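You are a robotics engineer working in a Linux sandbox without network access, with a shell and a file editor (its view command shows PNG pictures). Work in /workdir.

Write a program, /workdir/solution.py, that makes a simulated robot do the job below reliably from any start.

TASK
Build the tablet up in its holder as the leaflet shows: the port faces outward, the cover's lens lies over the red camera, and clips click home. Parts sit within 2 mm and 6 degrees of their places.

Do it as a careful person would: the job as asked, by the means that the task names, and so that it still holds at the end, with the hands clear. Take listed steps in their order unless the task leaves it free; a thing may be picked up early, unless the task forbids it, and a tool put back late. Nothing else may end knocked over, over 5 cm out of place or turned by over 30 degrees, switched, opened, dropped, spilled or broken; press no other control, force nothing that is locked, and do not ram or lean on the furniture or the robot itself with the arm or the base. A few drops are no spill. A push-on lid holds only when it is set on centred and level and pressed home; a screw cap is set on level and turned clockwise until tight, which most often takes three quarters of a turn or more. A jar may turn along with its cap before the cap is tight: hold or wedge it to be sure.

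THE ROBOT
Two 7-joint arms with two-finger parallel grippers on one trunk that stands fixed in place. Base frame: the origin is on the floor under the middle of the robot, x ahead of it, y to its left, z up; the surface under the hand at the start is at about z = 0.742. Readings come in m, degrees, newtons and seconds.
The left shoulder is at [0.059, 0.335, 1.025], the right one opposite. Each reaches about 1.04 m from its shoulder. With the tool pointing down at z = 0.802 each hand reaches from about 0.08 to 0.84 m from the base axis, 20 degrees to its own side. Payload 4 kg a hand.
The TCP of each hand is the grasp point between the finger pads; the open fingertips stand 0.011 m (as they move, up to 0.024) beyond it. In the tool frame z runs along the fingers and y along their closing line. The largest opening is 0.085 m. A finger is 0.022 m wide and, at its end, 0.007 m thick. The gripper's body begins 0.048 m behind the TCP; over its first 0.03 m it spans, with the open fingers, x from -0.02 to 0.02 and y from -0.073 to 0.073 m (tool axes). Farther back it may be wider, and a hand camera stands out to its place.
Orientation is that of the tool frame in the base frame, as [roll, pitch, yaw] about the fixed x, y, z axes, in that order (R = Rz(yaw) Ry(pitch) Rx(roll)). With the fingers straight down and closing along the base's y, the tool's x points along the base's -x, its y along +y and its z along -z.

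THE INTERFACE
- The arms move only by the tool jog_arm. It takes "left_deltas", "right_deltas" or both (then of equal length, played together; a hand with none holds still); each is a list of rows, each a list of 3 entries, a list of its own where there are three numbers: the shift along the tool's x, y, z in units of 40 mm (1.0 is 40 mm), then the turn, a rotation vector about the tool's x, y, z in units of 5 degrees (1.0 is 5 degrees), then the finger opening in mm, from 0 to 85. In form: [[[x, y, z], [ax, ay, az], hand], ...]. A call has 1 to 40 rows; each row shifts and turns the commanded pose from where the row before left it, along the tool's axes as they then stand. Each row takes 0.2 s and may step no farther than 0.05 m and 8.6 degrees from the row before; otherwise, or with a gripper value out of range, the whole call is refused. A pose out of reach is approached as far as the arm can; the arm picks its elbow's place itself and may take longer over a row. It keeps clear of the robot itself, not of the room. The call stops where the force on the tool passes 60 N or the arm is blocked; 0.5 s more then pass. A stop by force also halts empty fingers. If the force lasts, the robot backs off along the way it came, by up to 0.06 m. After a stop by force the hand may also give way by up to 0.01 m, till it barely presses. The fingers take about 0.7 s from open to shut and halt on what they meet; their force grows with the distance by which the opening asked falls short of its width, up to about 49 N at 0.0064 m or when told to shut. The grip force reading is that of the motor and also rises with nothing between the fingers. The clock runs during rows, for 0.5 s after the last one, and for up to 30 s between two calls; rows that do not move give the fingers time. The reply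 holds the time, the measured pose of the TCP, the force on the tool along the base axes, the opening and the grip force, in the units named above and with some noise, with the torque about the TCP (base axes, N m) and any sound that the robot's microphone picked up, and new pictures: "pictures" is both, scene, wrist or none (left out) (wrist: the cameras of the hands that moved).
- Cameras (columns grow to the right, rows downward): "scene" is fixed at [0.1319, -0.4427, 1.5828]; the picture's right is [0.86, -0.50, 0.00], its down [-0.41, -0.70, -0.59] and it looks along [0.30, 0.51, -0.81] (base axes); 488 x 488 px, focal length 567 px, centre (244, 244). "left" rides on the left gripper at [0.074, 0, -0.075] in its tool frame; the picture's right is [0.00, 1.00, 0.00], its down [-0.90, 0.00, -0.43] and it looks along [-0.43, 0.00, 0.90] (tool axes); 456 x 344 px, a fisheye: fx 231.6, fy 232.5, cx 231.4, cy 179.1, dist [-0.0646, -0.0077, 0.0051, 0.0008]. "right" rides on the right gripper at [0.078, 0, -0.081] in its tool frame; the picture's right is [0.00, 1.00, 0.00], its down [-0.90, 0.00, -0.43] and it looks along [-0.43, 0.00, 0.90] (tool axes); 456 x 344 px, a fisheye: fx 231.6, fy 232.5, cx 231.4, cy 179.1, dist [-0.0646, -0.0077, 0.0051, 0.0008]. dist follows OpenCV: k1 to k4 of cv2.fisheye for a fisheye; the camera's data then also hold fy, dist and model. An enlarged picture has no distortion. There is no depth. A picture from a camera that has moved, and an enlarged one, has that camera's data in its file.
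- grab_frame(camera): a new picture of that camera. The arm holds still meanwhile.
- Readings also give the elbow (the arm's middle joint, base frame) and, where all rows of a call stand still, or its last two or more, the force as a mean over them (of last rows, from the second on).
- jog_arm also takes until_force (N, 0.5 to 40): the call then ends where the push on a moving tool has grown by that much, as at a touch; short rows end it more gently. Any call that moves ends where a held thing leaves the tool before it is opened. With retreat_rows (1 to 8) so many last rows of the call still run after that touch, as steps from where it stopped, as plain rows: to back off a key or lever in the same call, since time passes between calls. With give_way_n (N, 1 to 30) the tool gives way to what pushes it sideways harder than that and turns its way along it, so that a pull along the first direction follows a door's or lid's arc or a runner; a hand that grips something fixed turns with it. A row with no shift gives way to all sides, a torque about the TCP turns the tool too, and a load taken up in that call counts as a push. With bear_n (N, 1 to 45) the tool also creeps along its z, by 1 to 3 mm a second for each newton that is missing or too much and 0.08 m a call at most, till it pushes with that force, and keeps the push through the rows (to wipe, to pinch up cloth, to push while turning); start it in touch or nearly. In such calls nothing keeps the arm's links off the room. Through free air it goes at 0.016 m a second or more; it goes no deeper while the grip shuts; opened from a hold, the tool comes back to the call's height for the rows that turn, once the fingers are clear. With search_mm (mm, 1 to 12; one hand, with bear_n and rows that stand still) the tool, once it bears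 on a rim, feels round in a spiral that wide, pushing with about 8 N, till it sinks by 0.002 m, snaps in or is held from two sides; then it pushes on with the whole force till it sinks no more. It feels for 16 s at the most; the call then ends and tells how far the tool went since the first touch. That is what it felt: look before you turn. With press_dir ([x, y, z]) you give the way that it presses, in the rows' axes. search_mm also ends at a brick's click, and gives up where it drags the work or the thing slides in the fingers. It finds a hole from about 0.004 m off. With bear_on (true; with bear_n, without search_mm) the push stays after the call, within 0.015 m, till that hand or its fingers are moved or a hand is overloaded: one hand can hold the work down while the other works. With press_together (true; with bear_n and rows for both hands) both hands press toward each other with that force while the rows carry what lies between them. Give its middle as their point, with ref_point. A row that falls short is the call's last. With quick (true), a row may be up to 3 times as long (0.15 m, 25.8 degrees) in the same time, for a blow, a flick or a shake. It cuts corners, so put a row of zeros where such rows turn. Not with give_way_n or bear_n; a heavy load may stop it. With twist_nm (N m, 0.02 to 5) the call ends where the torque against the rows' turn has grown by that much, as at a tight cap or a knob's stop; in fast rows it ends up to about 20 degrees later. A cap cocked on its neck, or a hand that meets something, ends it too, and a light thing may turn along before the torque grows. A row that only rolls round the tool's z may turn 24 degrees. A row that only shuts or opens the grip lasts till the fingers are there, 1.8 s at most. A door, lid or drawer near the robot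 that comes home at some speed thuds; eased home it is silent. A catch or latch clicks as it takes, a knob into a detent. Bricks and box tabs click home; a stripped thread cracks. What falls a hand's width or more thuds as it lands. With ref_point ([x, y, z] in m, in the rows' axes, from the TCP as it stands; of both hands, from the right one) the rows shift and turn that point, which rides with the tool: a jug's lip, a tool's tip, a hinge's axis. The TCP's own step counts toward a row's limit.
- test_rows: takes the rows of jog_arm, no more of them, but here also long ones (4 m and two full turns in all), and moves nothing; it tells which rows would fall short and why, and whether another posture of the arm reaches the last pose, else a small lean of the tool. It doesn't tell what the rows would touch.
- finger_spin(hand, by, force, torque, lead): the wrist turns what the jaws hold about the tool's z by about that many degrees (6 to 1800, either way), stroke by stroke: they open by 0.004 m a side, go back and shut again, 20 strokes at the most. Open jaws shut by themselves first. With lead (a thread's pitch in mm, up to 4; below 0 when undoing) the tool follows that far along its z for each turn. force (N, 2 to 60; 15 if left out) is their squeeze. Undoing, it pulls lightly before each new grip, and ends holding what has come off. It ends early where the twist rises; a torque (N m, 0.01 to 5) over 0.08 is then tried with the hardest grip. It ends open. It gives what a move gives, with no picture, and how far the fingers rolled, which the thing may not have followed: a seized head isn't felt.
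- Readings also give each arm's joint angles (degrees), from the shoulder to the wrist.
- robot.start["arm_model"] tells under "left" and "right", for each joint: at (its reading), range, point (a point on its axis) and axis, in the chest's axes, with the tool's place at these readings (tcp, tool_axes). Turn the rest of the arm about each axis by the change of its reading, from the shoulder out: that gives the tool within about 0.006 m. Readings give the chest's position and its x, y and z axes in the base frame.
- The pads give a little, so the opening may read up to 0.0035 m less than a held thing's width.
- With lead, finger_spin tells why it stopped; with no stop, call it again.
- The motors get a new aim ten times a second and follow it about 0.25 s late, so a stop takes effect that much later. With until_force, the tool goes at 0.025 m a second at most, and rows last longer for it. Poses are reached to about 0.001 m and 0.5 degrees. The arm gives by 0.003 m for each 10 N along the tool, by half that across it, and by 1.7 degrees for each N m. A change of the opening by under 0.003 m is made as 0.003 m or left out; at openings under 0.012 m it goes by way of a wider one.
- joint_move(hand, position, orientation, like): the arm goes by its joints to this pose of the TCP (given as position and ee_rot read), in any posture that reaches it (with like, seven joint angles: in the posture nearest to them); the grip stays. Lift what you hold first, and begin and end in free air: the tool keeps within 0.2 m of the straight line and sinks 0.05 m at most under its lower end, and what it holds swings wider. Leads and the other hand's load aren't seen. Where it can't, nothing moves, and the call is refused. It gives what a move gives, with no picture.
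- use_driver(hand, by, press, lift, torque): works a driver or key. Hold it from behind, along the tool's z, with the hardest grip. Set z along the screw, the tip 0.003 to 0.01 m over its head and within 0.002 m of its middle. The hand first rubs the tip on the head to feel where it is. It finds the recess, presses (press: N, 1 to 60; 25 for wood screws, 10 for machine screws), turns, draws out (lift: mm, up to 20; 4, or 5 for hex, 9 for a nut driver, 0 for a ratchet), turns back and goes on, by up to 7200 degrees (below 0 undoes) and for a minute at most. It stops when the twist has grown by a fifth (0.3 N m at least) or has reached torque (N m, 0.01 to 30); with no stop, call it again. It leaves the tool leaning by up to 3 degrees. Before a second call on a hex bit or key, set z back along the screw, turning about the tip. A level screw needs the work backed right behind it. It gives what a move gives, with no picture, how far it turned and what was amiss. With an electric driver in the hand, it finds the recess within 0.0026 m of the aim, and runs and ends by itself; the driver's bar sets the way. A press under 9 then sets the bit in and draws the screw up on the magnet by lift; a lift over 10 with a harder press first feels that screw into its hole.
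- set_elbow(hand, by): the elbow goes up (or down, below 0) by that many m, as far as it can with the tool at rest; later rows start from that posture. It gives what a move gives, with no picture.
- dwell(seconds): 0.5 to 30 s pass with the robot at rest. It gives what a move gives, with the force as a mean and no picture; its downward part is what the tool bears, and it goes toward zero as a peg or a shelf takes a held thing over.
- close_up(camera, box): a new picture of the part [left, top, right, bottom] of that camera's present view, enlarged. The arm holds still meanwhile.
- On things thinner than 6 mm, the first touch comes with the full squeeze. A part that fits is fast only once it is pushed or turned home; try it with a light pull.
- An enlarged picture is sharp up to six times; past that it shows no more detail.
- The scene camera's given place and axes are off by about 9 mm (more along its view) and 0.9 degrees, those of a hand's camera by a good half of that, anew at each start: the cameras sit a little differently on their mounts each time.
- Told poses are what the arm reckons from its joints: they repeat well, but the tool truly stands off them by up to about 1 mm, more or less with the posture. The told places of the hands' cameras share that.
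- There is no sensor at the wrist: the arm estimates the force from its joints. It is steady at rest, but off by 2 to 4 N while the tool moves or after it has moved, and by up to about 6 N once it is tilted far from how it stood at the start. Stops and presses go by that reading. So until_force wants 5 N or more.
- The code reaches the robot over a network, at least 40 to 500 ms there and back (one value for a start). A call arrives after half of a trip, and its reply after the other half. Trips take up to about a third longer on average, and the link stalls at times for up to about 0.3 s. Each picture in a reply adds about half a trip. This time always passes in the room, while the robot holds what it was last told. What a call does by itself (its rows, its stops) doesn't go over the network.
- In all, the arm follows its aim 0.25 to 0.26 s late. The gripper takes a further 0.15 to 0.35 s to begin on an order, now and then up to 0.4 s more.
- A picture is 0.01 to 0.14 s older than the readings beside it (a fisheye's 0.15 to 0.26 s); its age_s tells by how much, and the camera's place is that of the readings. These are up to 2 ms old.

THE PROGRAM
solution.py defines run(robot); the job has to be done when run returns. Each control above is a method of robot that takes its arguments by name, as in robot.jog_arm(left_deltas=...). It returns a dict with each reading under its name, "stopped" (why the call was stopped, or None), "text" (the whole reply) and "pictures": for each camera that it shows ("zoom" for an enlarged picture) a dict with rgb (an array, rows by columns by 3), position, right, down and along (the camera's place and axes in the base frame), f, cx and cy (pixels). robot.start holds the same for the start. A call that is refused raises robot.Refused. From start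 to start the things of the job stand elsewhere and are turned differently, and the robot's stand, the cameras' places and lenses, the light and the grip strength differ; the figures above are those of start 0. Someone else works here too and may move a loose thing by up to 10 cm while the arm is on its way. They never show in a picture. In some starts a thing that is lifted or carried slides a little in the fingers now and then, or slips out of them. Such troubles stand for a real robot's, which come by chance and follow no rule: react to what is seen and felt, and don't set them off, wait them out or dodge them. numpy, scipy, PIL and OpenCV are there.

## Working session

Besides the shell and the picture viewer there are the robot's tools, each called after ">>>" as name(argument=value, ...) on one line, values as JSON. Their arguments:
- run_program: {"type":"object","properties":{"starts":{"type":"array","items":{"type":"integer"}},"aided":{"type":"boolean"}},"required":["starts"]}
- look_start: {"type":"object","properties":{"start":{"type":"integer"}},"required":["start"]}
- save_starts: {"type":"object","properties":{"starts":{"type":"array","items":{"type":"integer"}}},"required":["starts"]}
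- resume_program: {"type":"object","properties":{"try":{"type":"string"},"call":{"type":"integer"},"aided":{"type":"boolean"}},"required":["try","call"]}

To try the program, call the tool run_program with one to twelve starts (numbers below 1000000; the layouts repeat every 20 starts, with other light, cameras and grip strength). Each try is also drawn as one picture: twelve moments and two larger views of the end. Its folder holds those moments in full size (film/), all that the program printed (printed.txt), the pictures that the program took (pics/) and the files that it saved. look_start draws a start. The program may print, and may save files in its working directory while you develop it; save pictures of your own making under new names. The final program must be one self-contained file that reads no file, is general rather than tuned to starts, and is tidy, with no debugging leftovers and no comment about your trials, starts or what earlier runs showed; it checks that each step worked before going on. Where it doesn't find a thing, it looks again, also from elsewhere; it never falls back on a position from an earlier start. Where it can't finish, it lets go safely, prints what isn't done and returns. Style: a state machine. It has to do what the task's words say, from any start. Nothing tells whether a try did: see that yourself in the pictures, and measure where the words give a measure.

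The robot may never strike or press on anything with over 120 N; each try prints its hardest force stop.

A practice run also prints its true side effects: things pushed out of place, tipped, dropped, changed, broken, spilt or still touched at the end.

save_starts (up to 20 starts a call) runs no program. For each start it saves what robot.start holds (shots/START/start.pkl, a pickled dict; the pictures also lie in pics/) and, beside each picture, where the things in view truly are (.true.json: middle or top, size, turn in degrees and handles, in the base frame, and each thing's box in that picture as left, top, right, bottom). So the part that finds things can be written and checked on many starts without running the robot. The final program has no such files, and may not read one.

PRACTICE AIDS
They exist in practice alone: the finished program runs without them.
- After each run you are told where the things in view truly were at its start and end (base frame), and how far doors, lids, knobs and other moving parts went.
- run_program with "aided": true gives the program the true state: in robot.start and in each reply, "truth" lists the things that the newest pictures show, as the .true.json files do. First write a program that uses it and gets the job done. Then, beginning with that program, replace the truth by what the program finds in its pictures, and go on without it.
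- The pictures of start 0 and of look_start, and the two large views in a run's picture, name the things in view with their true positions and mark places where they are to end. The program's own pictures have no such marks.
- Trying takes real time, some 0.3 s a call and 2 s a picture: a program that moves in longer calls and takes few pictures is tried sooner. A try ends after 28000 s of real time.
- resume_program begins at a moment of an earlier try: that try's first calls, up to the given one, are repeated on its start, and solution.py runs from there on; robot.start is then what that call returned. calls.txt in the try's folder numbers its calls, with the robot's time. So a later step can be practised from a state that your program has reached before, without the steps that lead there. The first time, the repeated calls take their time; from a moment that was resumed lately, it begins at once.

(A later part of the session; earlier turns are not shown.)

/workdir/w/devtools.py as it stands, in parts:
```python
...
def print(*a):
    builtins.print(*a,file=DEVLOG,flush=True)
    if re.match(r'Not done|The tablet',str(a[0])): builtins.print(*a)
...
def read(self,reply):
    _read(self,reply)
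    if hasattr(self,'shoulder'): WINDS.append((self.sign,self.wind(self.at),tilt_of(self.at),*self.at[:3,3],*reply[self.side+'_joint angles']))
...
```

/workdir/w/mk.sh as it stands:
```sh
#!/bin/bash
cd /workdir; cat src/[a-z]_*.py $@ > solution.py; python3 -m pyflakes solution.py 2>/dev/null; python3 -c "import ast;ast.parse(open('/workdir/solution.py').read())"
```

```bash
cd /workdir; cat src/c_vision.py
```

```text
# -------------------------------------------------------------------- vision

WIDE, NARROW = (2.4, 1.6, 1.0, 0.6, 0.5), (0.8, 0.6, 0.5)      # how far edges are sought, round by round


class Picture:
    """A picture with its camera's frame (x right, y down, z along), colours evened out by `gain`."""

    def __init__(self, data, mount=np.eye(4), gain=1.0):
        self.data, self.gain = data, gain
        axes = Rotation.from_matrix(np.c_[data['right'], data['down'], data['along']]).as_matrix()
        self.told = frame(axes, 1000 * np.asarray(data['position']))
        self.camera = self.told @ mount
        self.image = cv2.GaussianBlur(np.float32(data['rgb'] * gain), (0, 0), 0.8)
        self.blockers = []

    @property
    def eye(self):
        return self.camera[:3, 3]

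    def project(self, points, camera=None):
        camera, d = self.camera if camera is None else camera, self.data
        q = (points - camera[:3, 3]) @ camera[:3, :3]
        if d.get('model') == 'fisheye':
            r = np.hypot(q[..., 0], q[..., 1])
            angle = np.arctan2(r, q[..., 2])
            scale = angle * np.polyval([*d['dist'][::-1], 1], angle ** 2) / np.maximum(r, 1e-9)
        else:
            scale = 1 / np.maximum(q[..., 2], 1e-3)
        focal = np.array([d['f'], d.get('fy', d['f'])])
        return q[..., :2] * scale[..., None] * focal + (d['cx'], d['cy'])

    def scale(self, point):
        """Pixels for each millimetre at that point."""
        return self.data['f'] / max((point - self.eye) @ self.camera[:3, 2], 1.0)

    def inside(self, pixels, margin=2):
        rows, columns = self.image.shape[:2]
        return ((pixels > margin) & (pixels < (columns - margin, rows - margin))).all(-1)

    def sample(self, pixels):
        at = np.float32(pixels - 0.5)
        return cv2.remap(self.image, at[..., 0], at[..., 1], cv2.INTER_LINEAR,
                         borderMode=cv2.BORDER_REPLICATE)


def likeness(image, colour, shade=0.55):
    """From 0 to 1, how well each pixel fits a colour whose brightness varies by `shade`."""
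    colour = np.float32(colour)
    total, wanted = image.sum(-1, keepdims=True) + 45, colour.sum() + 45
    hue = (((image + 15) / total - (colour + 15) / wanted) ** 2).sum(-1) / 0.085 ** 2
    light = (np.log(total[..., 0] / wanted) / shade) ** 2
    return np.float32(1 / (1 + (hue + light) ** 2))


def edge_field(image, floor):
    """The edges' direction as a doubled-angle vector whose length saturates at 1."""
    root = np.sqrt(image + 4)
    gx, gy = (cv2.Sobel(root, cv2.CV_32F, *axis, scale=0.125) for axis in ((1, 0), (0, 1)))
    xx, yy, xy = (cv2.GaussianBlur(p.sum(-1), (0, 0), 0.6) for p in (gx * gx, gy * gy, gx * gy))
    return np.dstack([xx - yy, 2 * xy]) / (xx + yy + floor ** 2)[..., None]


class Plan:
    """Part of a picture, redrawn as the plane z = 0 of `base` looks from above."""

    def __init__(self, picture, base, half, density):
        self.picture, self.base, self.density = picture, base, density
        self.counts = np.ceil(np.broadcast_to(half, 2) * density).astype(int)
        grid = lattice(*(np.arange(-n, n + 1) / density for n in self.counts))
        pixels = picture.project(apply(base, grid))
        self.seen = picture.inside(pixels)
        shrink = picture.scale(base[:3, 3]) / density
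        source = picture.image
        if shrink > 1.5:
            source = cv2.GaussianBlur(source, (0, 0), 0.45 * shrink)
        at = np.float32(pixels - 0.5)
        self.image = cv2.remap(source, at[..., 0], at[..., 1], cv2.INTER_LINEAR,
                               borderMode=cv2.BORDER_REPLICATE)
        self.edges = np.float32(edge_field(self.image, 0.3) * self.seen[..., None])
        self.colours = {}

    def colour(self, name):
        if name not in self.colours:
            self.colours[name] = likeness(self.image, COLOURS[name], METALS.get(name, 0.55)) * self.seen
        return self.colours[name]

    def match(self, model, yaw, ray):
        """How well the model, turned by yaw and seen along the ray, fits at each pixel."""
        turn = pose(z=-model.face, yaw=yaw)
        counts = np.ceil((abs(turn[:2, :2]) @ model.size / 2 + 2) * self.density + 2).astype(int)
        grid = lattice(*(np.arange(-n, n + 1) / self.density for n in counts))
        rays = np.tile(ray, (grid.size // 3, 1))
        index, _, on_top = cast([(model, turn)], grid.reshape(-1, 3) - 100 * rays, rays)
        index, on_top = index.reshape(grid.shape[:2]), on_top.reshape(grid.shape[:2])
        names = np.array([s.colour for s in model.solids] + [''])[index]
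        shades = np.float32([COLOURS[s.colour] for s in model.solids] + [(0, 255, 255)])[index]
        edges = np.float32(edge_field(cv2.GaussianBlur(shades, (0, 0), 0.6), 1.0))
        crosswise = edges @ (np.cos(np.radians(2 * yaw)), np.sin(np.radians(2 * yaw))) > 0
        sides = [edges * part[..., None] / np.linalg.norm(edges[part], axis=1).sum() for part in (crosswise, ~crosswise)]

        def spread(image, kernel):
            border = counts[1], counts[1], counts[0], counts[0]
            return cv2.matchTemplate(cv2.copyMakeBorder(image, *border, cv2.BORDER_CONSTANT),
                                     kernel, cv2.TM_CCORR)

        colours, weights = 0.0, 0.0
        for name in sorted(set(names[on_top]) - {'', 'glass'}):
            patch = np.float32((names == name) & on_top)
            weight = np.sqrt(patch.sum())
            colours = colours + weight * np.log(spread(self.colour(name), patch / patch.sum()).clip(0) + 0.03)
            weights += weight
        return np.sqrt(np.prod([spread(self.edges, side).clip(0) for side in sides], 0)) * np.exp(colours / weights)

    def search(self, model, yaws, count=1):
        """The best places of the model in this plane, as (score, frame), the best first."""
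        ray = (self.base[:3, 3] - self.picture.eye) @ self.base[:3, :3]
        best, best_yaw = np.zeros(self.seen.shape, np.float32), np.zeros(self.seen.shape)
        for yaw in yaws:
            score = self.match(model, yaw, unit(ray))
            best_yaw[score > best] = yaw
            best = np.maximum(best, score)
        found = []
        for _ in range(count):
            row, column = np.unravel_index(best.argmax(), best.shape)
            x, y = (np.array([column, row]) - self.counts) / self.density
            found.append((float(best[row, column]), self.base @ pose(x, y, -model.face, best_yaw[row, column])))
            cv2.circle(best, (int(column), int(row)), int(0.6 * model.size.min() * self.density), 0, -1)
        return found


class Edges:
    """Those edges of a model that a picture should show, and where they are found in it."""

    def __init__(self, picture, model, at, others=()):
        self.picture = picture
        scene = [(model, at), *others, *picture.blockers]
        names = np.array([s.colour for m, _ in scene for s in m.solids] + [''])
        shades = np.float32([COLOURS.get(name, (0, 0, 0)) for name in names])
        shown = np.flatnonzero(picture.inside(picture.project(apply(at, model.points)), 6))
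        points, normals = model.points[shown], model.normals[shown]
        inner, _, inner_top = cast(scene, picture.eye, apply(at, points - 0.3 * normals) - picture.eye)
        outer, _, outer_top = cast(scene, picture.eye, apply(at, points + 0.7 * normals) - picture.eye)
        keep = (inner == model.owners[shown]) & (names[inner] != names[outer]) & (names[outer] != 'finger')
        self.points, self.normals, self.trust = points[keep], normals[keep], model.trust[shown][keep]
        self.within = (shades[inner] * np.where(inner_top, 1, 0.6)[:, None])[keep]
        self.beyond = (shades[outer] * np.where(outer_top, 1, 0.6)[:, None])[keep]
        self.open = (outer < 0)[keep]
        self.signed = (~np.isin(names[inner], list(METALS)) & (inner_top | (names[inner] == 'black')))[keep]
        self.scale = picture.scale(at[:3, 3])

    def find(self, at, reach):
        """Looks for each edge across its line, up to `reach` mm from where `at` puts it."""
        if not len(self.points):
            self.pixels, self.across, self.weight = np.zeros((0, 2)), np.zeros((0, 2)), np.zeros(0)
            return
        project = self.picture.project
        pixels = project(apply(at, self.points))
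        along = project(apply(at, self.points + 0.1 * np.cross((0, 0, 1), self.normals))) - pixels
        outward = project(apply(at, self.points + 0.1 * self.normals)) - pixels
        across = along[:, ::-1] * (1, -1) / np.linalg.norm(along, axis=1, keepdims=True)
        across *= np.sign((across * outward).sum(1, keepdims=True))
        span = max(1.5, reach * self.scale)
        steps = np.arange(-np.ceil(2 * span) - 3, np.ceil(2 * span) + 4) / 2
        profile = self.picture.sample(pixels[:, None] + across[:, None] * steps[:, None])
        change, steps = profile[:, :-4] - profile[:, 4:], steps[2:-2]
        wanted = self.within - np.where(self.open[:, None], profile[:, -1], self.beyond)
        wanted /= np.linalg.norm(wanted, axis=1, keepdims=True) + 1e-6
        strength = np.where(self.signed[:, None], (change * wanted[:, None]).sum(2),
                            np.linalg.norm(change, axis=2))
        peak = (strength[:, 1:-1] >= strength[:, :-2]) & (strength[:, 1:-1] > strength[:, 2:])
        merit = np.where(peak, strength[:, 1:-1] * (1 - 0.4 * (steps[1:-1] / span) ** 2), 0)
        k, rows = merit.argmax(1) + 1, np.arange(len(pixels))
        before, top, after = (strength[rows, k + shift] for shift in (-1, 0, 1))
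        offset = steps[k] + np.clip(0.25 * (before - after) / np.minimum(before - 2 * top + after, -1e-6), -0.3, 0.3)
        self.pixels, self.across = pixels + across * offset[:, None], across
        self.weight = self.trust * np.clip((merit.max(1) - 3) / 8, 0, 1)

    def errors(self, at, camera=None):
        """How far the found edges lie from the model's, in mm."""
        pixels = self.picture.project(apply(at, self.points), camera)
        return ((pixels - self.pixels) * self.across).sum(1) / self.scale

    def residuals(self, at, reach, camera=None):
        """The errors, robustly squashed and so weighed that a picture counts as a few readings."""
        errors, knee = self.errors(at, camera), max(0.3 * reach, 0.35 / self.scale)
        squashed = np.sign(errors) * knee * np.sqrt(np.log1p((errors / knee) ** 2))
        return squashed * np.sqrt(self.weight * 16 / max(self.trust.sum(), 30)) / 0.08

    def support(self, at, among=True):
        """The share of the edges that are found where the model has them."""
        close = abs(self.errors(at)) < max(0.3, 0.7 / self.scale)
        return float((self.trust * close * among * (self.weight > 0.2 * self.trust)).sum() / max(self.trust.sum(), 1e-6))


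def unexplained(picture, edges, at, others):
    """Which edge points of a model are seen where the rest of the scene has no edge of its own."""
    inner, middle, outer = (cast(others, picture.eye, apply(at, edges.points + k * edges.normals) - picture.eye)[0]
                            for k in (-1.5, 0, 1.5))
    return (inner == middle) & (middle == outer)


def novelty(picture, model, at, others):
    """The share of the model's edges that the picture shows and that the rest of the scene does not account for."""
    edges = Edges(picture, model, at, others)
    edges.find(at, 0.5)
    return edges.support(at, among=unexplained(picture, edges, at, others))


def is_hollow(picture, model, at):
    """Whether a dark groove runs round just inside the outline, as in a can that lies with its open side up."""
    top = model.points[:, 2] > 0
    insets = model.normals[top, None] * np.arange(0.2, 3.7, 0.2)[:, None]
    light = picture.sample(picture.project(apply(at, model.points[top, None] - insets))).sum(-1)
    banks = np.minimum(np.maximum.accumulate(light, 1), np.maximum.accumulate(light[:, ::-1], 1)[:, ::-1])
    return np.mean((light / banks)[:, 4:].min(1) < 0.85) > 0.5


def fit(pictures, model, start, sigma, others=(), reaches=WIDE[1:]):
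    """Moves a model till its edges lie on those in the pictures.

    `sigma` tells how far it may lie from `start` along and about its own axes.
    Gives the frame and the share of its edges that are confirmed.
    """
    at = start
    for number, reach in enumerate(reaches):
        if number in (0, len(reaches) - 2):
            views = [Edges(p, model, at, others) for p in pictures]
        for view in views:
            view.find(at, reach)

        def residuals(six):
            trial = start @ twist(six)
            return np.concatenate([v.residuals(trial, reach) for v in views] + [six / np.asarray(sigma)])

        at = start @ twist(least_squares(residuals, untwist(inverse(start) @ at), max_nfev=12).x)
    return at, min(view.support(at) for view in views)


def along_ray(picture, at, rise):
    """The frame that looks the same in the picture but lies higher by `rise`."""
    ray = at[:3, 3] - picture.eye
    return pose(*(ray * rise / ray[2])) @ at


def scan(picture, model, middle, half, count=1, finer=1.0):
    """The likeliest places of a model that lies, turned any way, on the level of `middle`."""
    length = model.size.max()
    density = finer * (1.4 if length < 40 else 0.8 if length < 150 else 0.5)
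    yaws = np.arange(0, model.period, min(15, np.degrees(6 / density / length)))
    return Plan(picture, pose(*middle[:2], middle[2] + model.face), half, density).search(model, yaws, count)


def pinpoint(picture, model, guess, rises=(0,)):
    """The best match of a model close to a guess, as (score, frame)."""
    density = min(4, 160 / model.size.max())
    found = [Plan(picture, lifted(along_ray(picture, guess, rise), model.face), model.size / 2 + 8, density)
             .search(model, np.arange(-4, 5) * min(2.5, 80 / model.size.max()))[0] for rise in rises]
    return max(found, key=lambda f: f[0])


def fit_freely(pictures, model, guess, others):
    """Like `fit`, for a thing that may be propped up.

    A small thing is taken as level unless it fits clearly better otherwise; one picture tells little of its height.
    """
    large = model.radius > 30
    deep, leans = large or len(pictures) > 1, np.where(model.size[::-1] > 10, 3, 0.1)
    sigma = (3, 3, 3 if deep else 0.1, *(leans if large else (0.4, 0.4)), 5)
    at, support = fit(pictures, model, guess, sigma, others, reaches=NARROW)
    if support < 0.85:
        at, support = max((at, support), fit(pictures, model, guess, sigma, others), key=lambda f: f[1])
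    best = support + (0.08 if large else 0.15)
    for drop, axis in itertools.product((2, -2, 6, -6), (0, 1)):
        angle = np.degrees(2 * drop / model.size[1 - axis])
        if deep and best < 0.85 and abs(angle) < 25:
            start = guess @ twist(np.eye(6)[3 + axis] * angle)
            trial = fit(pictures, model, start, (3, 3, 3, *leans, 5), others, reaches=WIDE)
            if trial[1] > best:
                (at, support), best = trial, trial[1]
    return at, support


def fit_perched(picture, model, guess, others, ground):
    """Like `fit`, for a thing that lies on another or leans steeply on it."""
    face, underside = pose(z=model.face), model.footprint(0, 2)
    starts = [along_ray(picture, guess, rise) for rise in (6, 10, 21)]
    for lean, way in itertools.product((22, 42), range(0, 360, 45)):
        start = guess @ face @ twist((0, 0, 0, *apply(pose(yaw=way), (lean, 0, 0)))) @ inverse(face)
        for _ in range(2):
            points = apply(start, underside)
            rise = (np.maximum(highest(others, points), ground) - points[:, 2]).max()
            start = along_ray(picture, start @ face, rise) @ inverse(face)
        if np.ptp(points[:, 2]) < 36:
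            starts.append(start)
    return max((fit([picture], model, start, (3, 3, 2, 8, 8, 10), others, reaches=WIDE) for start in starts),
               key=lambda f: f[1])
```

```bash
cd /workdir; cat src/d_arm.py src/e_setup.py src/f_grips.py
```

```text
# ---------------------------------------------------------------------- arms

TABLE_Z = 742.0
FLOOR_RISE = 11.8         # of the frame's floor over the mat
CRUISE = 850.0
LEAFLET_GAP, LEAFLET_LEAN = 150.0, 0.3
LEAFLET_FOOT = 200.0      # what seems to lie farther than this beyond the tablet is a picture on a leaflet
FOLDED, STRETCHED = 262.0, 724.0      # the wrist's least and greatest distance from the shoulder
FINGER_HALF, FINGER_THICK = 11.0, 7.5
HOME_JOINTS = [-35, 5, 0, 101, 0, 74, 160]
FLIP = np.diag([-1.0, 1.0, -1.0, 1.0])
HULL = np.array([(x, side * y, z) for side in (-1, 1) for x, y, z in
                 ((12, 35, -22), (-12, 35, -22), (22, 62, 48), (-22, 62, 48), (-105, 22, 70), (50, 30, 130))])


class Setback(Exception):
    """A step did not go as planned."""


class Shortfall(Setback):
    """An arm did not get where it was sent."""


def tip_depth(opening):
    """How far the fingertips stand below the TCP at this opening."""
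    return np.sqrt(57.5 ** 2 - (opening / 2 - 5.6) ** 2) - 33.35


def fingers(opening):
    """What the gripper hides from its camera."""
    low = -tip_depth(opening)
    links = [(23, 7.9, low), (23, 16, low + 16), (26, 26, low + 34), (30, 40, low + 50)]
    return Model([Solid('finger', 0, side * (opening + thick - 0.4) / 2, width, thick, bottom, 70, trust=0)
                  for side in (-1, 1) for width, thick, bottom in links]
                 + [Solid('finger', 0, 0, 42, 146, 54, 70, trust=0)])


def pads(narrow, wide, margin=0.3):
    """Points of the hand's frame that the undersides of the fingers sweep between two openings."""
    outside = wide / 2 + FINGER_THICK + margin
    across = np.r_[np.linspace(narrow / 2 + 0.3, outside, 11), outside + 4, outside + 8]
    rise = np.r_[np.zeros(11), 8, 14] - tip_depth(narrow)
    return np.array([(x, side * y, z) for x in np.linspace(-1, 1, 23) * (FINGER_HALF + margin)
                     for side in (-1, 1) for y, z in zip(across, rise)])


def headroom(scene, at, points):
    """How far the scene rises above these points of a frame, at the most."""
    points = apply(at, points)
    return (highest(scene, points) - points[:, 2]).max()


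class Arm:
    """One arm. Its hand frame lies in the TCP with z up the wrist and the camera on the -x side."""

    def __init__(self, robot, side):
        self.robot, self.side = robot, side
        self.sign = 1 if side == 'left' else -1
        self.shoulder = np.array([59.0, 335.0 * self.sign, 1025.0])
        self.opening, self.clicked, self.missed = 85.0, False, []
        self.read(robot.start)
        self.aim = self.at        # the commanded pose, which the rows step on from
        self.wide = Picture(robot.start['pictures'][side])
        self.camera = inverse(self.at) @ self.wide.told
        self.mount, self.gain, self.tablet = np.eye(4), 1.0, None

    def read(self, reply):
        turn = Rotation.from_euler('xyz', reply[self.side + '_ee_rot'], degrees=True).as_matrix()
        self.at = frame(turn, 1000 * np.asarray(reply[self.side + '_position'])) @ FLIP
        self.width = 1000 * reply[self.side + '_gripper_width']
        self.squeeze = reply[self.side + '_gripper_force']
        self.clicked |= any(sound in str(reply.get('heard')) for sound in ('snap', 'click'))
        self.reply = reply

    def holds(self, width):
        return self.squeeze > 6 and -3.5 < self.width - width < 2

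    def wrist(self, at):
        """Where the wrist is from the shoulder with the hand there."""
        return apply(at, (0, 0, 310)) - self.shoulder

    def bearing(self, at):
        x, y, _ = self.wrist(at)
        return np.degrees(np.arctan2(y, x))

    def wind(self, at):
        """How far the wrist is wound from its stop, in degrees."""
        return (self.sign * (yaw_of(at) - self.bearing(at)) + 25) % 360 - 25

    def reaches(self, at):
        across = self.sign * at[1, 3] + 0.9 * (at[0, 3] - 250) + 20
        return FOLDED < np.linalg.norm(self.wrist(at)) < STRETCHED and across > 0 and 3 < self.wind(at) < 325

    def doubt(self, at):
        """How often the arm has fallen short of poses like that one."""
        return sum(apart(at, goal) < 50 and np.linalg.norm(untwist(inverse(goal) @ at)[3:]) < 20 for goal in self.missed)

    def exposure(self, at):
        """How far the hand there reaches into the room where the leaflets may stand."""
        if self.tablet is None:
            return 0.0
        x, _, z = apply(at, HULL).T
        return max(0.0, (x - LEAFLET_LEAN * (z - TABLE_Z)).max() - self.tablet[0, 3] - LEAFLET_GAP)

    def nearest(self, at):
        """That pose, drawn towards the middle of the arm's range till it is reached."""
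        way = np.array([420.0, 250.0 * self.sign]) - at[:2, 3]
        tries = (pose(*(way * share)) @ at for share in np.linspace(0, 1, 41))
        return next((p for p in tries if self.reaches(p)), None)

    def route(self, start, goal, step):
        """Poses from one to the other, turning the way round that the wrist allows."""
        turn = self.sign * (self.wind(goal) - self.wind(start)) + wrap(self.bearing(goal) - self.bearing(start))
        leans = [untwist(inverse(levelled(p)) @ p) for p in (start, goal)]
        shift = goal[:3, 3] - start[:3, 3]
        angle = np.hypot(turn, np.linalg.norm(leans[1] - leans[0]))
        count = int(max(np.linalg.norm(shift) / step, angle / 8)) + 1
        return [pose(*(start[:3, 3] + k * shift), yaw_of(start) + k * turn) @ twist(leans[0] + k * (leans[1] - leans[0]))
                for k in np.arange(1, count + 1) / count]

    def move(self, *goals, opening=None, step=40.0, rest=0, **options):
        """Goes through the goals and rests for so many rows; gives the reason of a stop, or None."""
        self.opening = self.opening if opening is None else float(np.clip(opening, 0, 85))
        poses = [self.aim]
        for goal in goals:
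            poses += self.route(poses[-1], goal, step)
        poses += poses[-1:] * rest
        steps = [untwist(FLIP @ inverse(a) @ b @ FLIP) for a, b in zip(poses, poses[1:])]
        rows = [[(s[:3] / 40).tolist(), (s[3:] / 5).tolist(), self.opening] for s in steps]
        for first in range(0, len(rows), 40):
            self.read(self.robot.jog_arm(**{self.side + '_deltas': rows[first:first + 40]}, **options))
            if self.reply['stopped']:
                break
        stopped, self.aim = self.reply['stopped'], poses[-1]
        if stopped or 'bear_n' in options:
            self.aim = lifted(self.aim, self.at[2, 3] - self.aim[2, 3])
        if self.miss(self.aim) > (1.5 if stopped else 20):
            self.aim = self.at
        return stopped

    def rise(self, height, step=20.0):
        """Goes straight up till the TCP is at least that high."""
        for _ in range(2):
            if self.at[2, 3] < height - 2:
                self.move(lifted(self.aim, height - self.aim[2, 3]), step=step)

    def detour(self, start, goal):
        """Poses between two that keep the hand clear of the leaflets and the wrist clear of the shoulder."""
        route = self.route(start, goal, 40)
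        if max(map(self.exposure, route)) > max(self.exposure(start), self.exposure(goal)) + 1:
            return [pose(min(0.0, self.tablet[0, 3] + 50 - at[0, 3])) @ at for at in (start, goal)]
        closest = min(route, key=lambda at: np.linalg.norm(self.wrist(at)))
        wrist = self.wrist(closest)
        lack = FOLDED - np.linalg.norm(wrist)
        return [pose(*(wrist[:2] * (1.3 * lack + 20) / np.linalg.norm(wrist[:2]))) @ closest] if lack > 0 else []

    def travel(self, goal, height, opening=None):
        """Rises to that height, goes over the goal and down to it."""
        if goal is None:
            raise Setback(f'the {self.side} arm does not reach that far')
        legs = []
        if apart(self.aim, goal) > 25 or abs(self.wind(goal) - self.wind(self.aim)) > 20:
            legs = [lifted(at, max(0.0, height - at[2, 3])) for at in (self.aim, goal)]
            legs[1:1] = self.detour(*legs)
        stopped = self.move(*legs, goal, opening=opening, rest=3)
        if not stopped and self.miss(goal) > 2:
            self.aim = self.at
            stopped = self.move(*legs[-1:] * (apart(self.at, goal) > 25), goal, rest=3)
        if stopped and 'left the tool' in stopped:
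            raise Setback('it slipped out of the fingers')
        if stopped or self.miss(goal) > 4:
            self.aim = self.at
            self.missed.append(goal)
            raise Shortfall(f'the {self.side} arm did not get there ({stopped or "out of reach"})')
        self.aim = goal @ twist(0.3 * untwist(inverse(goal) @ self.at))

    def miss(self, goal):
        error = untwist(inverse(goal) @ self.at)
        return np.linalg.norm(error * (1, 1, 1, 0.5, 0.5, 0.5))

    def look(self, point, half):
        """An enlarged picture that shows `half` mm to each side of the point."""
        camera = self.at @ self.camera @ self.mount
        rows, columns = self.wide.image.shape[:2]
        reach = int(np.clip(half * self.wide.data['f'] / np.linalg.norm(point - camera[:3, 3]), 36, rows / 2))
        u, v = np.clip(self.wide.project(point, camera), reach, (columns - reach, rows - reach)).astype(int).tolist()
        reply = self.robot.close_up(camera=self.side, box=[u - reach, v - reach, u + reach, v + reach])
        picture = Picture(reply['pictures']['zoom'], self.mount, self.gain)
        picture.hand = picture.told @ inverse(self.camera)
        picture.blockers = [(fingers(self.width), picture.hand)]
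        return picture

    def viewpoint(self, point, distance, yaw, slant=0.0, lean=0.0, aside=0.0):
        """The hand's pose from which its camera sees the point at a slant from the vertical."""
        hand = pose(yaw=yaw) @ twist((0, 0, 0, 0, lean, 0))
        eye = point + apply(pose(yaw=yaw), (-distance * np.sin(np.radians(slant)), aside,
                                            distance * np.cos(np.radians(slant))))
        return pose(*(eye - apply(hand, (self.camera @ self.mount)[:3, 3]))) @ hand

    def overlook(self, point, distance, yaw):
        """A pose in reach for looking down on the point, turned near to yaw and clear of the leaflets."""
        views = [(0.004 * abs(turn) + 0.03 * slant + 5 * (farther - 1), self.viewpoint(point, farther * distance, yaw + turn, slant))
                 for turn in range(-180, 180, 15) for slant in (4, 15, 27, 38) for farther in (1, 1.35)]
        views = [(cost + 0.1 * self.exposure(at) + self.doubt(at), at) for cost, at in views if self.reaches(at)]
        return min(views, key=lambda view: view[0])[1] if views else None

    def feel(self, goal):
        """Creeps down towards the goal; gives the height of the TCP where it rests on something, or None."""
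        if not self.move(goal, step=1.0, until_force=6) and self.at[2, 3] < goal[2, 3] + 2.5:
            return None
        self.move(lifted(self.aim, self.at[2, 3] - self.aim[2, 3] - 1.5))
        return self.at[2, 3]

    def sink(self, goal):
        """Goes to a goal nearby, and sees to it that the hand does not end above it."""
        self.move(goal)
        for _ in range(2):
            if self.at[2, 3] > goal[2, 3] + 0.3:
                self.move(lifted(self.aim, goal[2, 3] - self.at[2, 3]))

    def park(self, unwind=False):
        """Goes up and to its own side, into the posture from which the whole table is reached."""
        home = pose(350, 500 * self.sign, 1050, 50 * self.sign)
        if self.miss(home) > 10:
            self.rise(900, 40)
            self.move(home)
        if unwind or self.miss(home) > 10 or abs(self.reply[self.side + '_joint angles'][-1] - HOME_JOINTS[-1]) > 60:
            angles = Rotation.from_matrix((home @ FLIP)[:3, :3]).as_euler('xyz', degrees=True)
            self.read(self.robot.joint_move(hand=self.side, position=(home[:3, 3] / 1000).tolist(),
                                            orientation=angles.tolist(), like=HOME_JOINTS))
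            self.aim = self.at


# --------------------------------------------------------------- calibration

CALIBRATION_VIEWS = [(240, 0, 12, 0, 0), (200, 0, 10, 0, 60), (200, 0, 10, 0, -60), (240, 0, 32, -20, 0),
                     (210, 90, 8, 0, 0), (170, 180, 10, 0, 0), (300, 180, 8, 0, 0)]


def spot_tablet(arm):
    """The tablet's rough frame, from high views."""
    for x, y in ((540, 0), (540, 150), (540, -150), (380, 0)):
        middle = pose(x, y, TABLE_Z + FLOOR_RISE)
        arm.travel(arm.nearest(arm.viewpoint(middle[:3, 3], 380, 0, 12)), CRUISE, opening=85)
        picture = arm.look(middle[:3, 3], 230)
        _, rough = Plan(picture, middle, 250, 0.35).search(TABLET, range(0, 360, 4))[0]
        at, support = settle_on_tablet(picture, rough, range(-30, 31, 6), (-3, -1.5, 0, 1.5, 3))
        if support > 0.45:
            return pose(*at[:2, 3], middle[2, 3], yaw_of(at))
    raise Setback('the tablet was not found')


def settle_on_tablet(picture, guess, depths, yaws):
    """Where the tablet seems to be in a picture whose camera is only roughly known."""
    found = [Plan(picture, along_ray(picture, guess, depth), (135, 95), 0.6).search(TABLET, yaws)[0]
             for depth in depths]
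    return fit([picture], TABLET, max(found, key=lambda f: f[0])[1], (5, 5, 5, 1, 1, 2), reaches=WIDE)


def calibrate(arm, guess):
    """Finds how the camera sits on the hand, and where this arm reckons the tablet to be."""
    views, unknowns, arm.tablet = [], np.zeros(10), guess

    def solve(height, doubt):
        def residuals(x):
            tablet = guess @ pose(*x[6:])
            seen = [v.residuals(tablet, reach, v.picture.told @ twist(x[:6])) for v in views]
            return np.concatenate([*seen, x[:6] / (8, 8, 15, 1, 1, 1), [(tablet[2, 3] - height) / doubt]])

        for reach in (30, 3, 0.6):
            unknowns[:] = least_squares(residuals, unknowns).x
        arm.mount, arm.tablet = twist(unknowns[:6]), guess @ pose(*unknowns[6:])

    for distance, yaw, slant, lean, aside in CALIBRATION_VIEWS:
        middle = arm.tablet[:3, 3]
        arm.travel(arm.nearest(arm.viewpoint(middle, distance, yaw * arm.sign, slant, lean, aside)), CRUISE, opening=85)
        picture = arm.look(middle, 120)
        depths = (-5, 0, 5) if views else range(-30, 31, 6)
        at, support = settle_on_tablet(picture, arm.tablet, depths, (-1.5, 0, 1.5))
        if support > 0.5:
            views.append(Edges(picture, TABLET, at))
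            views[-1].find(at, 0.6)
            solve(guess[2, 3], 3)
            floor = picture.sample(picture.project(apply(at, lattice(np.arange(-50, 51, 5), np.arange(-45, 15, 5)))))
            arm.gain = arm.gain * (np.array(COLOURS['floor']) / np.median(floor, (0, 1))) ** (1 / len(views))
    if len(views) < 4:
        raise Setback(f'the {arm.side} camera could not be calibrated')
    bay = min((arm.tablet @ pose(x, -25) for x in (-33, 33)), key=lambda p: -arm.sign * p[1, 3])
    above = pose(*bay[:2, 3], bay[2, 3] + tip_depth(0) + 10)
    arm.travel(above, CRUISE, opening=0)
    height = arm.feel(lifted(above, -25))
    arm.rise(CRUISE)
    if height is None:
        raise Setback('the floor of the frame was not felt')
    solve(height - tip_depth(0), 0.05)


# --------------------------------------------------------------------- grips

SPREAD = 5.5              # the fingers come down this much wider than the part
CHAMFER = 1.5             # of the fingertips
PITCH = 25.0              # a hand that leans so far takes a thin plate with the corners of its fingertips


def release(width):
    """The opening that lets go of a part."""
    return max(width + 3.5, 13.0)


def pitched(at, pitch):
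    return at @ twist((0, 0, 0, 0, pitch, 0))


def raised(hand, by):
    """The hand that much higher, moved in the plane of its pads."""
    across = hand[:3, 1]
    up = (0, 0, 1) - across[2] * across
    return pose(*(by * up / up[2])) @ hand


def on_corners(spot, pitch, width):
    """The hand that leans away from its camera with the lower corners of its fingertips at that spot."""
    return pitched(spot, pitch) @ pose(-FINGER_HALF, 0, tip_depth(width))


class Bench:
    """A map of the table with a cell for each millimetre: 0 is bare mat, 1 is taken or unseen."""

    def __init__(self):
        self.busy = np.ones((1600, 1100), np.float32)
        self.mat = None

    def cells(self, points):
        x, y = np.clip(np.round(points[..., :2]) + (0, 800), 0, (1099, 1599)).astype(int).reshape(-1, 2).T
        return y, x

    def note(self, picture, middle, half):
        plan = Plan(picture, pose(*np.round(middle[:2]), TABLE_Z + 3), half, 1.0)
        if self.mat is None:
            self.mat = np.median(plan.image[plan.seen], 0)
        busy = (np.linalg.norm(plan.edges, axis=2) ** 2 + 1 - likeness(plan.image, self.mat)) / 2
        grid = apply(plan.base, lattice(*(np.arange(-n, n + 1) for n in plan.counts)))
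        self.busy[self.cells(grid[plan.seen])] = busy[plan.seen]

    def vacate(self, model, at):
        """Notes that a part was taken from there: the mat is bare now, unless something propped the part up."""
        propped = apply(at, model.corners)[:, 2].max() > TABLE_Z + 3.5
        self.busy[self.cells(apply(at, model.footprint(14 if propped else 4, 0.6)))] = propped

    def clutter(self, points, weights=1.0):
        return float(np.mean(self.busy[self.cells(points)] * weights))


@dataclass
class Grip:
    """A way of taking a part from where it lies."""

    arm: Arm
    source: np.ndarray        # the part's frame, of those that its symmetry allows
    hand: np.ndarray          # where the hand closes
    width: float
    room: float               # between the fingertips and the ground
    bite: float               # how far the flats of the pads overlap the part
    direct: bool              # whether the part can go into its place as held
    cost: float = 0.0

    def footprint(self):
        """Points under and beside the open fingertips, and how low the fingers come at each: 1 is the lowest."""
        points = apply(self.hand, pads(self.width + 5, self.width + 3) * (1, 1, 0) - (0, 0, tip_depth(self.width)))
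        return points, np.clip(1 - (points[:, 2] - points[:, 2].min()) / 8, 0, 1)

    def covers(self, points):
        """The share of the points that lie under the open fingertips."""
        x, y, _ = abs(apply(inverse(self.hand), points)).T
        return np.mean((x < FINGER_HALF + 2) & (y < self.width / 2 + 12) & (y > self.width / 2))


def clearance_needed(part, built, held, width, margin=0.3):
    """How high over its place the part still is when the fingers that hold it meet something."""
    return headroom([(built, np.eye(4))], part.slot @ inverse(held), pads(width, release(width), margin))


def hand_poses(part, at, pitch):
    """Ways of setting the fingertips square beside the part, down to its underside."""
    model = part.model
    for axis, flip, step, turn in itertools.product([k for k in (0, 1) if part.widths[k]], (0, 180), range(-3, 4),
                                                    range(0, 360, max(45, model.period))):
        source, width = at @ pose(yaw=turn), part.widths[axis]
        top = source @ pose(yaw=90 - 90 * axis + flip) @ pose(step * np.clip(model.size[1 - axis] / 12, 2.5, 9), 0, part.rim)
        across, along = top[:3, 1], unit(np.cross(top[:3, 1], (0, 0, 1)))
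        spot = frame(np.c_[along, across, np.cross(along, across)], top[:3, 3]) @ pose(z=-part.rim)
        if tilt_of(spot) < 38:
            hand = on_corners(spot @ pose(2), pitch, width) if pitch else spot @ pose(z=tip_depth(width))
            yield source, hand, width, tilt_of(spot), abs(step)


def grips_at_pitch(part, at, arms, built, pitch):
    tablet = arms[0].tablet
    mat = tablet[2, 3] - FLOOR_RISE
    lowest = apply(at, part.model.corners)[:, 2].min()
    surface = lowest if lowest < mat + 2.2 else mat
    scene = [(built, tablet)] + [(BATTERY, at)] * (part.model is BATTERY)      # a finger may stand on its flap
    upright = tilt_of(at) < 18 and not part.rolls
    chamfer = CHAMFER * (np.cos(np.radians(pitch)) - np.sin(np.radians(pitch)))

    def in_reach(arm, hand):
        return arm.reaches(hand) and arm.reaches(lifted(hand, 50))

    for source, hand, width, bank, offset in hand_poses(part, at, pitch):
        able = [arm for arm in arms if in_reach(arm, hand)]
        if not able:
            continue
        ground = max(surface - apply(hand, pads(width, width + SPREAD, 0))[:, 2].min(),
                     headroom(scene, hand, pads(width, width + SPREAD, 0.8)))
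        deepest = max(part.lowest, ground + (0 if part.thin and pitch else 0.4))
        options = [(False, deepest, 3.0)]
        for margin, penalty in ((2.2, 0.0), (1.0, 1.0)) if upright else ():
            needed = clearance_needed(part, built, inverse(hand) @ source, width, margin)
            options.append((True, max(deepest, needed - max(part.drop, part.clip) + 0.5), penalty))
        for arm, (direct, rise, penalty) in itertools.product(able, options):
            closing, bite = raised(hand, rise), part.rim - rise / np.cos(np.radians(bank)) - chamfer
            stops = [closing] + [arm.tablet @ part.slot @ inverse(source) @ closing] * direct
            if bite > 0 and in_reach(arm, stops[-1]):
                shallow = 8 * (1.2 - bite) if part.thin else 4 * (0.9 - bite)
                cost = (penalty + max(0.0, shallow) - min(bite, 2.5) + 0.15 * offset + 0.03 * bank
                        + (-0.1 if part.rolls else 0.02) * width + (0.02 if part.thin else 0.08) * pitch
                        + 0.05 * sum(map(arm.exposure, stops)) + 2 * sum(map(arm.doubt, stops))
                        + np.mean([arm.wind(stop) + apart(stop, pose(*arm.shoulder)) for stop in stops]) / 500)
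                yield Grip(arm, source, closing, width, rise - ground, bite, direct, cost)


def possible_grips(part, at, arms, built, cramped=False):
    """The grips that the known surroundings and the arms' reach allow; the hand leans only where it has to."""
    grips = []
    for pitches in ((0, PITCH),) if part.thin else ((0,), (PITCH / 2, PITCH)):
        if cramped or not grips:
            grips += [grip for pitch in pitches for grip in grips_at_pitch(part, at, arms, built, pitch)]
    return grips
```

```bash
cd /workdir/w; python3 mkresume.py 039_start6 10 right 518 -156.5 770 0 1; ./mk.sh w/devtools.py w/resume.py; cat devtools.py; cat resume.py | cut -c1-200
```

```text
import pickle, time
np.set_printoptions(suppress=True,precision=2,linewidth=170)
import builtins,re
DEVLOG=open('dev.txt','w')
def print(*a):
    builtins.print(*a,file=DEVLOG,flush=True)
    if re.match(r'Not done|The tablet',str(a[0])): builtins.print(*a)
class Rec:
    def __init__(s,robot):
        s.r=robot; s.start=robot.start; s.Refused=robot.Refused; s.n=0; s.t=0
    def __getattr__(s,name):
        f=getattr(s.r,name)
        def g(**kw):
            r=s.last=f(**kw); s.n+=1; s.t=r.get('time',s.t)
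            for l in r['text'].split('\n'):
                if 'out of reach' in l: print('   [%d] %s'%(s.n,l[:250]))
                if l.startswith('heard'): print('   [%d] %s'%(s.n,l[:200]), r.get('heard'))
            if r.get('stopped') and 'as much as was asked' not in r['stopped']: print('   [%d] STOP %s'%(s.n,r['stopped'][:200]))
            return r
        return g
SHOTS=[]; PICS={}; JOB=[]; DEPTH=[0]; WINDS=[]
def NAME(m):
    n=next((k for k,v in globals().items() if v is m),None)
    return n or getattr(m,'label',None) or [PARTS.index(p) for p in getattr(m,'parts',[])]
_stand_ins=stand_ins
def stand_ins(part):
    out=_stand_ins(part)
    for s,k in zip(out,(2,1,3)): s.model.label='%s/%d'%(NAME(part.model),k)
    return out
_assembly=assembly
def assembly(parts):
    m=_assembly(parts); m.parts=list(parts); return m
def pic_id(pic):
    if not hasattr(pic,'id'):
        pic.id=len(PICS)
        PICS[pic.id]=dict(data={k:v for k,v in pic.data.items() if k!='rgb'},png=cv2.imencode('.png',pic.data['rgb'][...,::-1])[1],camera=pic.camera,gain=pic.gain,hand=getattr(pic,'hand',None),width=getattr(pic,'width',None))
    return pic.id
def shot(tag,pics,model,at,others=(),start=None):
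    SHOTS.append(dict(tag=tag,pics=[pic_id(p) for p in pics],at=at,start=start,model=NAME(model),others=[(NAME(m),a) for m,a in others]))
    return len(SHOTS)-1
_look=Arm.look
def look(self,point,half):
    p=_look(self,point,half); p.width=self.width; pic_id(p); return p
Arm.look=look
_read=Arm.read
def read(self,reply):
    _read(self,reply)
    if hasattr(self,'shoulder'): WINDS.append((self.sign,self.wind(self.at),tilt_of(self.at),*self.at[:3,3],*reply[self.side+'_joint angles']))
Arm.read=read
_feel=Arm.feel
def feel(self,goal):
    r=_feel(self,goal); print('     feel',r and round(r,1),'tips %.1f'%(self.at[2,3]-tip_depth(self.width)),'rel',(inverse(pose(*goal[:3,3]))@self.at)[:3,3],self.reply[self.side+'_wrist_force']); return r
Arm.feel=feel
_move=Arm.move
def move(self,*g,**k):
    r=_move(self,*g,**k)
    if 'bear_n' in k: print('     bear',k['bear_n'],'z %.1f'%self.at[2,3],self.reply[self.side+'_wrist_force'])
    elif 'opening' in k and k.get('rest',0)>3: print('     fingers %.1f -> %.1f, %.0f N'%(k['opening'],self.width,self.squeeze),self.reply[self.side+'_wrist_force'])
    return r
Arm.move=move
def logged(name):
    f=globals()[name]
    def g(pictures,model,start,*a,**k):
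        DEPTH[0]+=1
        try: at,q=f(pictures,model,start,*a,**k)
        finally: DEPTH[0]-=1
        if not DEPTH[0]:
            others=k.get('others',(a[1] if len(a)>1 else ()) if name=='fit' else a[0])
            i=shot(JOB[0].state_name+' '+JOB[0].part.name,pictures,model,at,others,start); n=NAME(model)
            print('     #%d %s %s q=%.2f'%(i,name,n if isinstance(n,str) else 'built',q),at[:3,3],'yaw %.1f tilt %.1f'%(yaw_of(at),tilt_of(at)),'d',untwist(inverse(start)@at))
        return at,q
    globals()[name]=g
logged('fit'); logged('fit_freely')
_pinpoint=pinpoint
def pinpoint(*a):
    r=_pinpoint(*a); print('     pinpoint %.2f'%r[0]); return r
_so=novelty
def novelty(*a):
    r=_so(*a)
    if r<0.3: print('     ghost %.2f'%r)
    return r
_inplace=Job.in_place
def in_place(self,part,at,tablet):
    print('     offset',part.name,untwist(inverse(tablet@part.slot)@at)); return _inplace(self,part,at,tablet)
Job.in_place=in_place
_gather=Job.gather_leads
def gather(self,views):
    r=_gather(self,views); print('     leads',[(*a[:3,3].round().tolist(),round(yaw_of(a))) for a in r[:5]]); return r
Job.gather_leads=gather
_step=Job.step
def step(self,state):
    JOB[:]=[self]; self.state_name=state.name; R=self.arms[0].robot
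    print('%s %s [call %d, %.0f s, cpu %.0f]'%(state.name,self.part.name,R.n,R.t,time.process_time()))
    if state is State.PICK:
        g=self.grip; print('     grip',g.arm.side,'hand',g.hand[:3,3],'yaw %.0f'%yaw_of(g.hand),'rel',untwist(inverse(g.source)@g.hand),'w %.1f room %.1f bite %.1f'%(g.width,g.room,g.bite),g.direct,'cost %.2f'%g.cost,'expo %.0f'%g.arm.exposure(g.hand))
    r=_step(self,state)
    if state is State.SET_UP:
        for a in self.arms: print(a.side,a.tablet[:3,3],yaw_of(a.tablet),untwist(a.mount),a.gain)
    return r
Job.step=step
_run=run
def run(robot):
    try: _run(Rec(robot))
    finally:
        j=JOB[0]
        pickle.dump(dict(shots=SHOTS,pics=PICS,winds=WINDS,busy=np.uint8(j.bench.busy*255),views=[(p.id,m,h) for p,m,h in j.views],cal={a.side:dict(mount=a.mount,gain=a.gain,tablet=a.tablet,camera=a.camera) for a in j.arms}),open('log.pkl','wb'))

CAL={'left': {'wide': {'position': [0.3752, 0.083, 1.1205], 'right': [-0.0006, 1.0, -0.0015], 'down': [0.9028, 0.0011, 0.43], 'along': [0.43, -0.0011, -0.9028], 'f': 231.6, 'cx': 231.4, 'cy': 179.1, '
_init=Job.__init__
def init(self,robot):
    robot.start=dict(robot.start,pictures={s:dict(CAL[s]['wide'],rgb=np.zeros((344,456,3),np.uint8)) for s in CAL})
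    _init(self,robot)
    for a in self.arms:
        for n in ('mount','gain','tablet','camera'): setattr(a,n,np.array(CAL[a.side][n]))
    self.arm=self.arms[1]
Job.__init__=init
def set_up(self):
    self.done=PARTS[:10]; self.built=assembly(self.done)
    self.arm.rise(CRUISE)
    self.take_views(SURVEY_TILES[0],8)
    self.begin(PARTS[10])
    lead=[518.0, -156.5, 770.0, 0.0]
    if not lead: return State.CHOOSE
    self.at=self.lost_at=pose(*lead); self.leads=[self.resting(self.at)]
    return State.FIND
Job.set_up=set_up
_accept=Job.accept
def accept(self):
    r=_accept(self); return State.FINISH if len(self.done)>=10+1 else r
Job.accept=accept
```

>>> resume_program(try="039_start6", call=387, aided=true)

```text
start 6: the program ran to its end; ended at 1151 s after 116 calls; force stops 1, the hardest at 61 N; side effects: none; picture: runs/043_start6/film.png
truly, at the start (base frame, m): tablet speaker middle [0.312, 0.205, 0.745], turned -26.0 degrees; tablet speaker middle [0.612, -0.021, 0.745], turned -135.0 degrees; antenna block middle [0.317, -0.252, 0.745], turned 115.0 degrees; vibration motor middle [0.564, -0.218, 0.745], turned 100.0 degrees; charging port board middle [0.358, 0.149, 0.745], turned 17.0 degrees; large camera middle [0.469, -0.197, 0.746], turned 50.0 degrees; small camera middle [0.419, -0.325, 0.745], turned -17.0 degrees; tablet main board middle [0.383, -0.237, 0.744], turned -93.0 degrees; tablet battery middle [0.594, -0.33, 0.745], turned -175.0 degrees; tablet battery middle [0.392, -0.02, 0.745], turned 75.0 degrees; battery bridge middle [0.504, -0.231, 0.744], turned 171.0 degrees; battery bridge middle [0.325, -0.194, 0.744], turned 36.0 degrees; shield can middle [0.466, -0.264, 0.744], turned 80.0 degrees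; card reader middle [0.376, 0.046, 0.744], turned -7.0 degrees; modem module middle [0.339, 0.107, 0.744], turned 12.0 degrees; tablet back cover middle [0.504, 0.148, 0.753], turned 1.0 degrees
truly, at the end (base frame, m): tablet speaker middle [0.49, 0.021, 0.757], turned -90.0 degrees; tablet speaker middle [0.491, -0.141, 0.757], turned -90.0 degrees; antenna block middle [0.53, 0.024, 0.757], turned -90.0 degrees; vibration motor middle [0.526, -0.14, 0.757], turned 119.0 degrees; charging port board middle [0.553, -0.144, 0.757], turned -90.0 degrees; large camera middle [0.562, 0.019, 0.758], turned 89.0 degrees; small camera middle [0.566, -0.124, 0.757], turned 0.0 degrees; tablet main board middle [0.56, -0.059, 0.756], turned -90.0 degrees; tablet battery middle [0.594, -0.33, 0.745], turned -175.0 degrees; tablet battery middle [0.392, -0.02, 0.745], turned 75.0 degrees; battery bridge middle [0.504, -0.231, 0.744], turned 171.0 degrees; battery bridge middle [0.325, -0.194, 0.744], turned 36.0 degrees; shield can middle [0.563, -0.059, 0.759], turned -89.0 degrees; card reader middle [0.566, -0.028, 0.759], turned 90.0 degrees; modem module middle [0.566, -0.09, 0.759], turned 90.0 degrees; tablet back cover middle [0.504, 0.148, 0.753], turned 1.0 degrees
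Not done: left battery, right battery, left bridge, right bridge, cover, pen
```

```bash
cd /workdir; grep -v '^     #\|pinpoint\|     feel' runs/043_start6/dev.txt | cut -c1-200 | head -120
```

```text
SET_UP left speaker [call 0, 0 s, cpu 1]
left [519.61 -60.01 753.92] -89.99411144587025 [-3.23  0.12  5.75  0.23 -0.12  0.14] [0.98 1.03 1.07]
right [520.31 -59.42 754.27] -89.88745785785893 [-0.39 -0.1  -5.69 -0.22  0.1  -0.03] [1.07 1.11 1.15]
FIND shield can [call 17, 930 s, cpu 1]
     leads [(565.0, -57.0, 758.0, 91), (420.0, -39.0, 742.0, 82), (472.0, -40.0, 754.0, 82), (542.0, -125.0, 754.0, 0), (535.0, -52.0, 754.0, 91)]
     ghost 0.06
RUMMAGE shield can [call 26, 954 s, cpu 13]
     leads [(553.0, -90.0, 756.0, 90), (472.0, -52.0, 754.0, 90), (534.0, -40.0, 754.0, 90), (472.0, -71.0, 754.0, 90), (472.0, -38.0, 754.0, 90)]
     leads [(591.0, -287.0, 742.0, 98), (427.0, -41.0, 742.0, 164), (572.0, -165.0, 755.0, 90), (469.0, -165.0, 755.0, 90), (584.0, -154.0, 755.0, 0)]
     ghost 0.00
     leads [(507.0, -192.0, 742.0, 29), (572.0, -282.0, 742.0, 87), (594.0, -281.0, 742.0, 87), (419.0, -29.0, 742.0, 72), (430.0, -51.0, 742.0, 159)]
APPROACH shield can [call 40, 993 s, cpu 28]
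PICK shield can [call 42, 996 s, cpu 28]
     grip right hand [ 506.56 -194.7   767.4 ] yaw -151 rel [ 0.    0.   24.54  0.    0.    0.  ] w 17.0 room 0.4 bite 28.0 False cost 0.08 expo 0
     fingers 12.0 -> 16.6, 22 N [-0.4, 0.8, -1.3]
SET_ASIDE shield can [call 48, 1010 s, cpu 28]
     fingers 20.5 -> 20.7, 0 N [0.5, 0.9, -0.4]
ROLL shield can [call 53, 1020 s, cpu 28]
     fingers 12.0 -> 16.6, 22 N [-1.7, -0.9, -2.0]
     fingers 22.5 -> 23.3, 0 N [-0.2, 2.5, 2.4]
FIND shield can [call 59, 1034 s, cpu 28]
APPROACH shield can [call 61, 1037 s, cpu 30]
PICK shield can [call 63, 1043 s, cpu 31]
     grip right hand [371.13 -91.01 764.58] yaw 0 rel [ 0.    0.   23.78  0.    0.   90.  ] w 30.0 room 0.4 bite 2.7 False cost -1.63 expo 0
     fingers 25.0 -> 30.0, 23 N [-0.8, -0.4, -0.1]
SET_ASIDE shield can [call 69, 1053 s, cpu 31]
     fingers 33.5 -> 34.0, 0 N [-1.2, 0.2, -1.3]
ROLL shield can [call 74, 1063 s, cpu 31]
     fingers 25.0 -> 30.0, 23 N [0.1, -1.7, -2.8]
     fingers 35.5 -> 35.9, 0 N [-0.5, 1.7, 0.7]
     fingers 25.0 -> 30.0, 22 N [-1.6, -0.8, -1.4]
     fingers 35.5 -> 35.9, 0 N [0.3, 1.3, -0.7]
FIND shield can [call 86, 1093 s, cpu 31]
APPROACH shield can [call 88, 1096 s, cpu 33]
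PICK shield can [call 90, 1104 s, cpu 36]
     grip right hand [355.43 -87.1  766.77] yaw 0 rel [ 2.37  0.   25.41  0.    6.47  0.  ] w 17.0 room 2.3 bite 1.5 True cost 0.06 expo 0
     fingers 12.0 -> 17.0, 22 N [-0.9, 0.4, -0.3]
CARRY shield can [call 97, 1116 s, cpu 36]
SEAT shield can [call 98, 1120 s, cpu 36]
     fingers 20.5 -> 20.0, 0 N [-1.2, 0.1, -0.5]
CHECK shield can [call 104, 1128 s, cpu 37]
     offset shield can [  -0.31   -0.14   -0.02   -0.06   -0.1  -177.81]
PRESS shield can [call 106, 1130 s, cpu 38]
     bear 15 z 785.8 [-3.0, -2.4, 14.7]
     bear 30 z 785.6 [-8.0, -5.2, 29.3]
     bear 45 z 785.3 [-13.6, -8.3, 45.6]
   [113] heard: snap snap
   [113] STOP stopped in row 14 (right hand): the force on the tool passed its limit at 61 N (the readings are from after the stop); the commanded pose is now the measured one
FINISH shield can [call 114, 1147 s, cpu 38]
Not done: left battery, right battery, left bridge, right bridge, cover, pen
```

```bash
cd /workdir; cp -r src w/src_bak043; w/mk.sh; awk 'length>120{print FILENAME":"FNR": "length}' src/*.py; head -20 w/src_bak034/a_geometry.py; ls src; python3 - <<'E'
import ast,re,collections
s=open('/workdir/solution.py').read()
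t=ast.parse(s)
defs=set()
for n in ast.walk(t):
    if isinstance(n,(ast.FunctionDef,ast.ClassDef)): defs.add(n.name)
    if isinstance(n,ast.Name) and isinstance(n.ctx,ast.Store): defs.add(n.id)
    if isinstance(n,ast.Attribute) and isinstance(n.ctx,ast.Store): defs.add(n.attr)
loads=collections.Counter()
for n in ast.walk(t):
    if isinstance(n,ast.Name) and isinstance(n.ctx,ast.Load): loads[n.id]+=1
    if isinstance(n,ast.Attribute) and isinstance(n.ctx,ast.Load): loads[n.attr]+=1
print(sorted(d for d in defs if not loads[d]))
# unused locals/args
for f in ast.walk(t):
    if isinstance(f,ast.FunctionDef):
        st={n.id for n in ast.walk(f) if isinstance(n,ast.Name) and isinstance(n.ctx,ast.Store)}|{a.arg for a in f.args.args}
        ld={n.id for n in ast.walk(f) if isinstance(n,ast.Name) and isinstance(n.ctx,ast.Load)}
        u=st-ld-{'_','self'}
        if u: print(f.name,u)
E
```

```text
src/b_models.py:19: 122
src/b_models.py:86: 121
src/b_models.py:87: 122
src/b_models.py:89: 130
src/c_vision.py:102: 121
src/c_vision.py:195: 121
src/d_arm.py:98: 121
src/d_arm.py:120: 121
src/d_arm.py:204: 133
src/f_grips.py:94: 125
src/g_job.py:122: 122
src/g_job.py:151: 122
src/g_job.py:177: 122
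src/g_job.py:295: 125
src/g_job.py:406: 121
src/g_job.py:583: 121
import itertools
from dataclasses import dataclass
from enum import Enum, auto

import cv2
import numpy as np
from scipy.optimize import least_squares
from scipy.spatial.transform import Rotation


# ----------------------------------------------------------------- geometry

def frame(rotation=np.eye(3), position=(0, 0, 0)):
    out = np.eye(4)
    out[:3, :3] = rotation
    out[:3, 3] = position
    return out


def pose(x=0.0, y=0.0, z=0.0, yaw=0.0):
a_geometry.py
b_models.py
c_vision.py
d_arm.py
e_setup.py
f_grips.py
g_job.py
['_', '__init__', 'approach', 'carry', 'check', 'choose', 'finish', 'inspect', 'nudge', 'pick', 'press', 'recover', 'relocate', 'roll', 'rummage', 'run', 'seat', 'set_aside', 'set_up', 'shove', 'survey']
```

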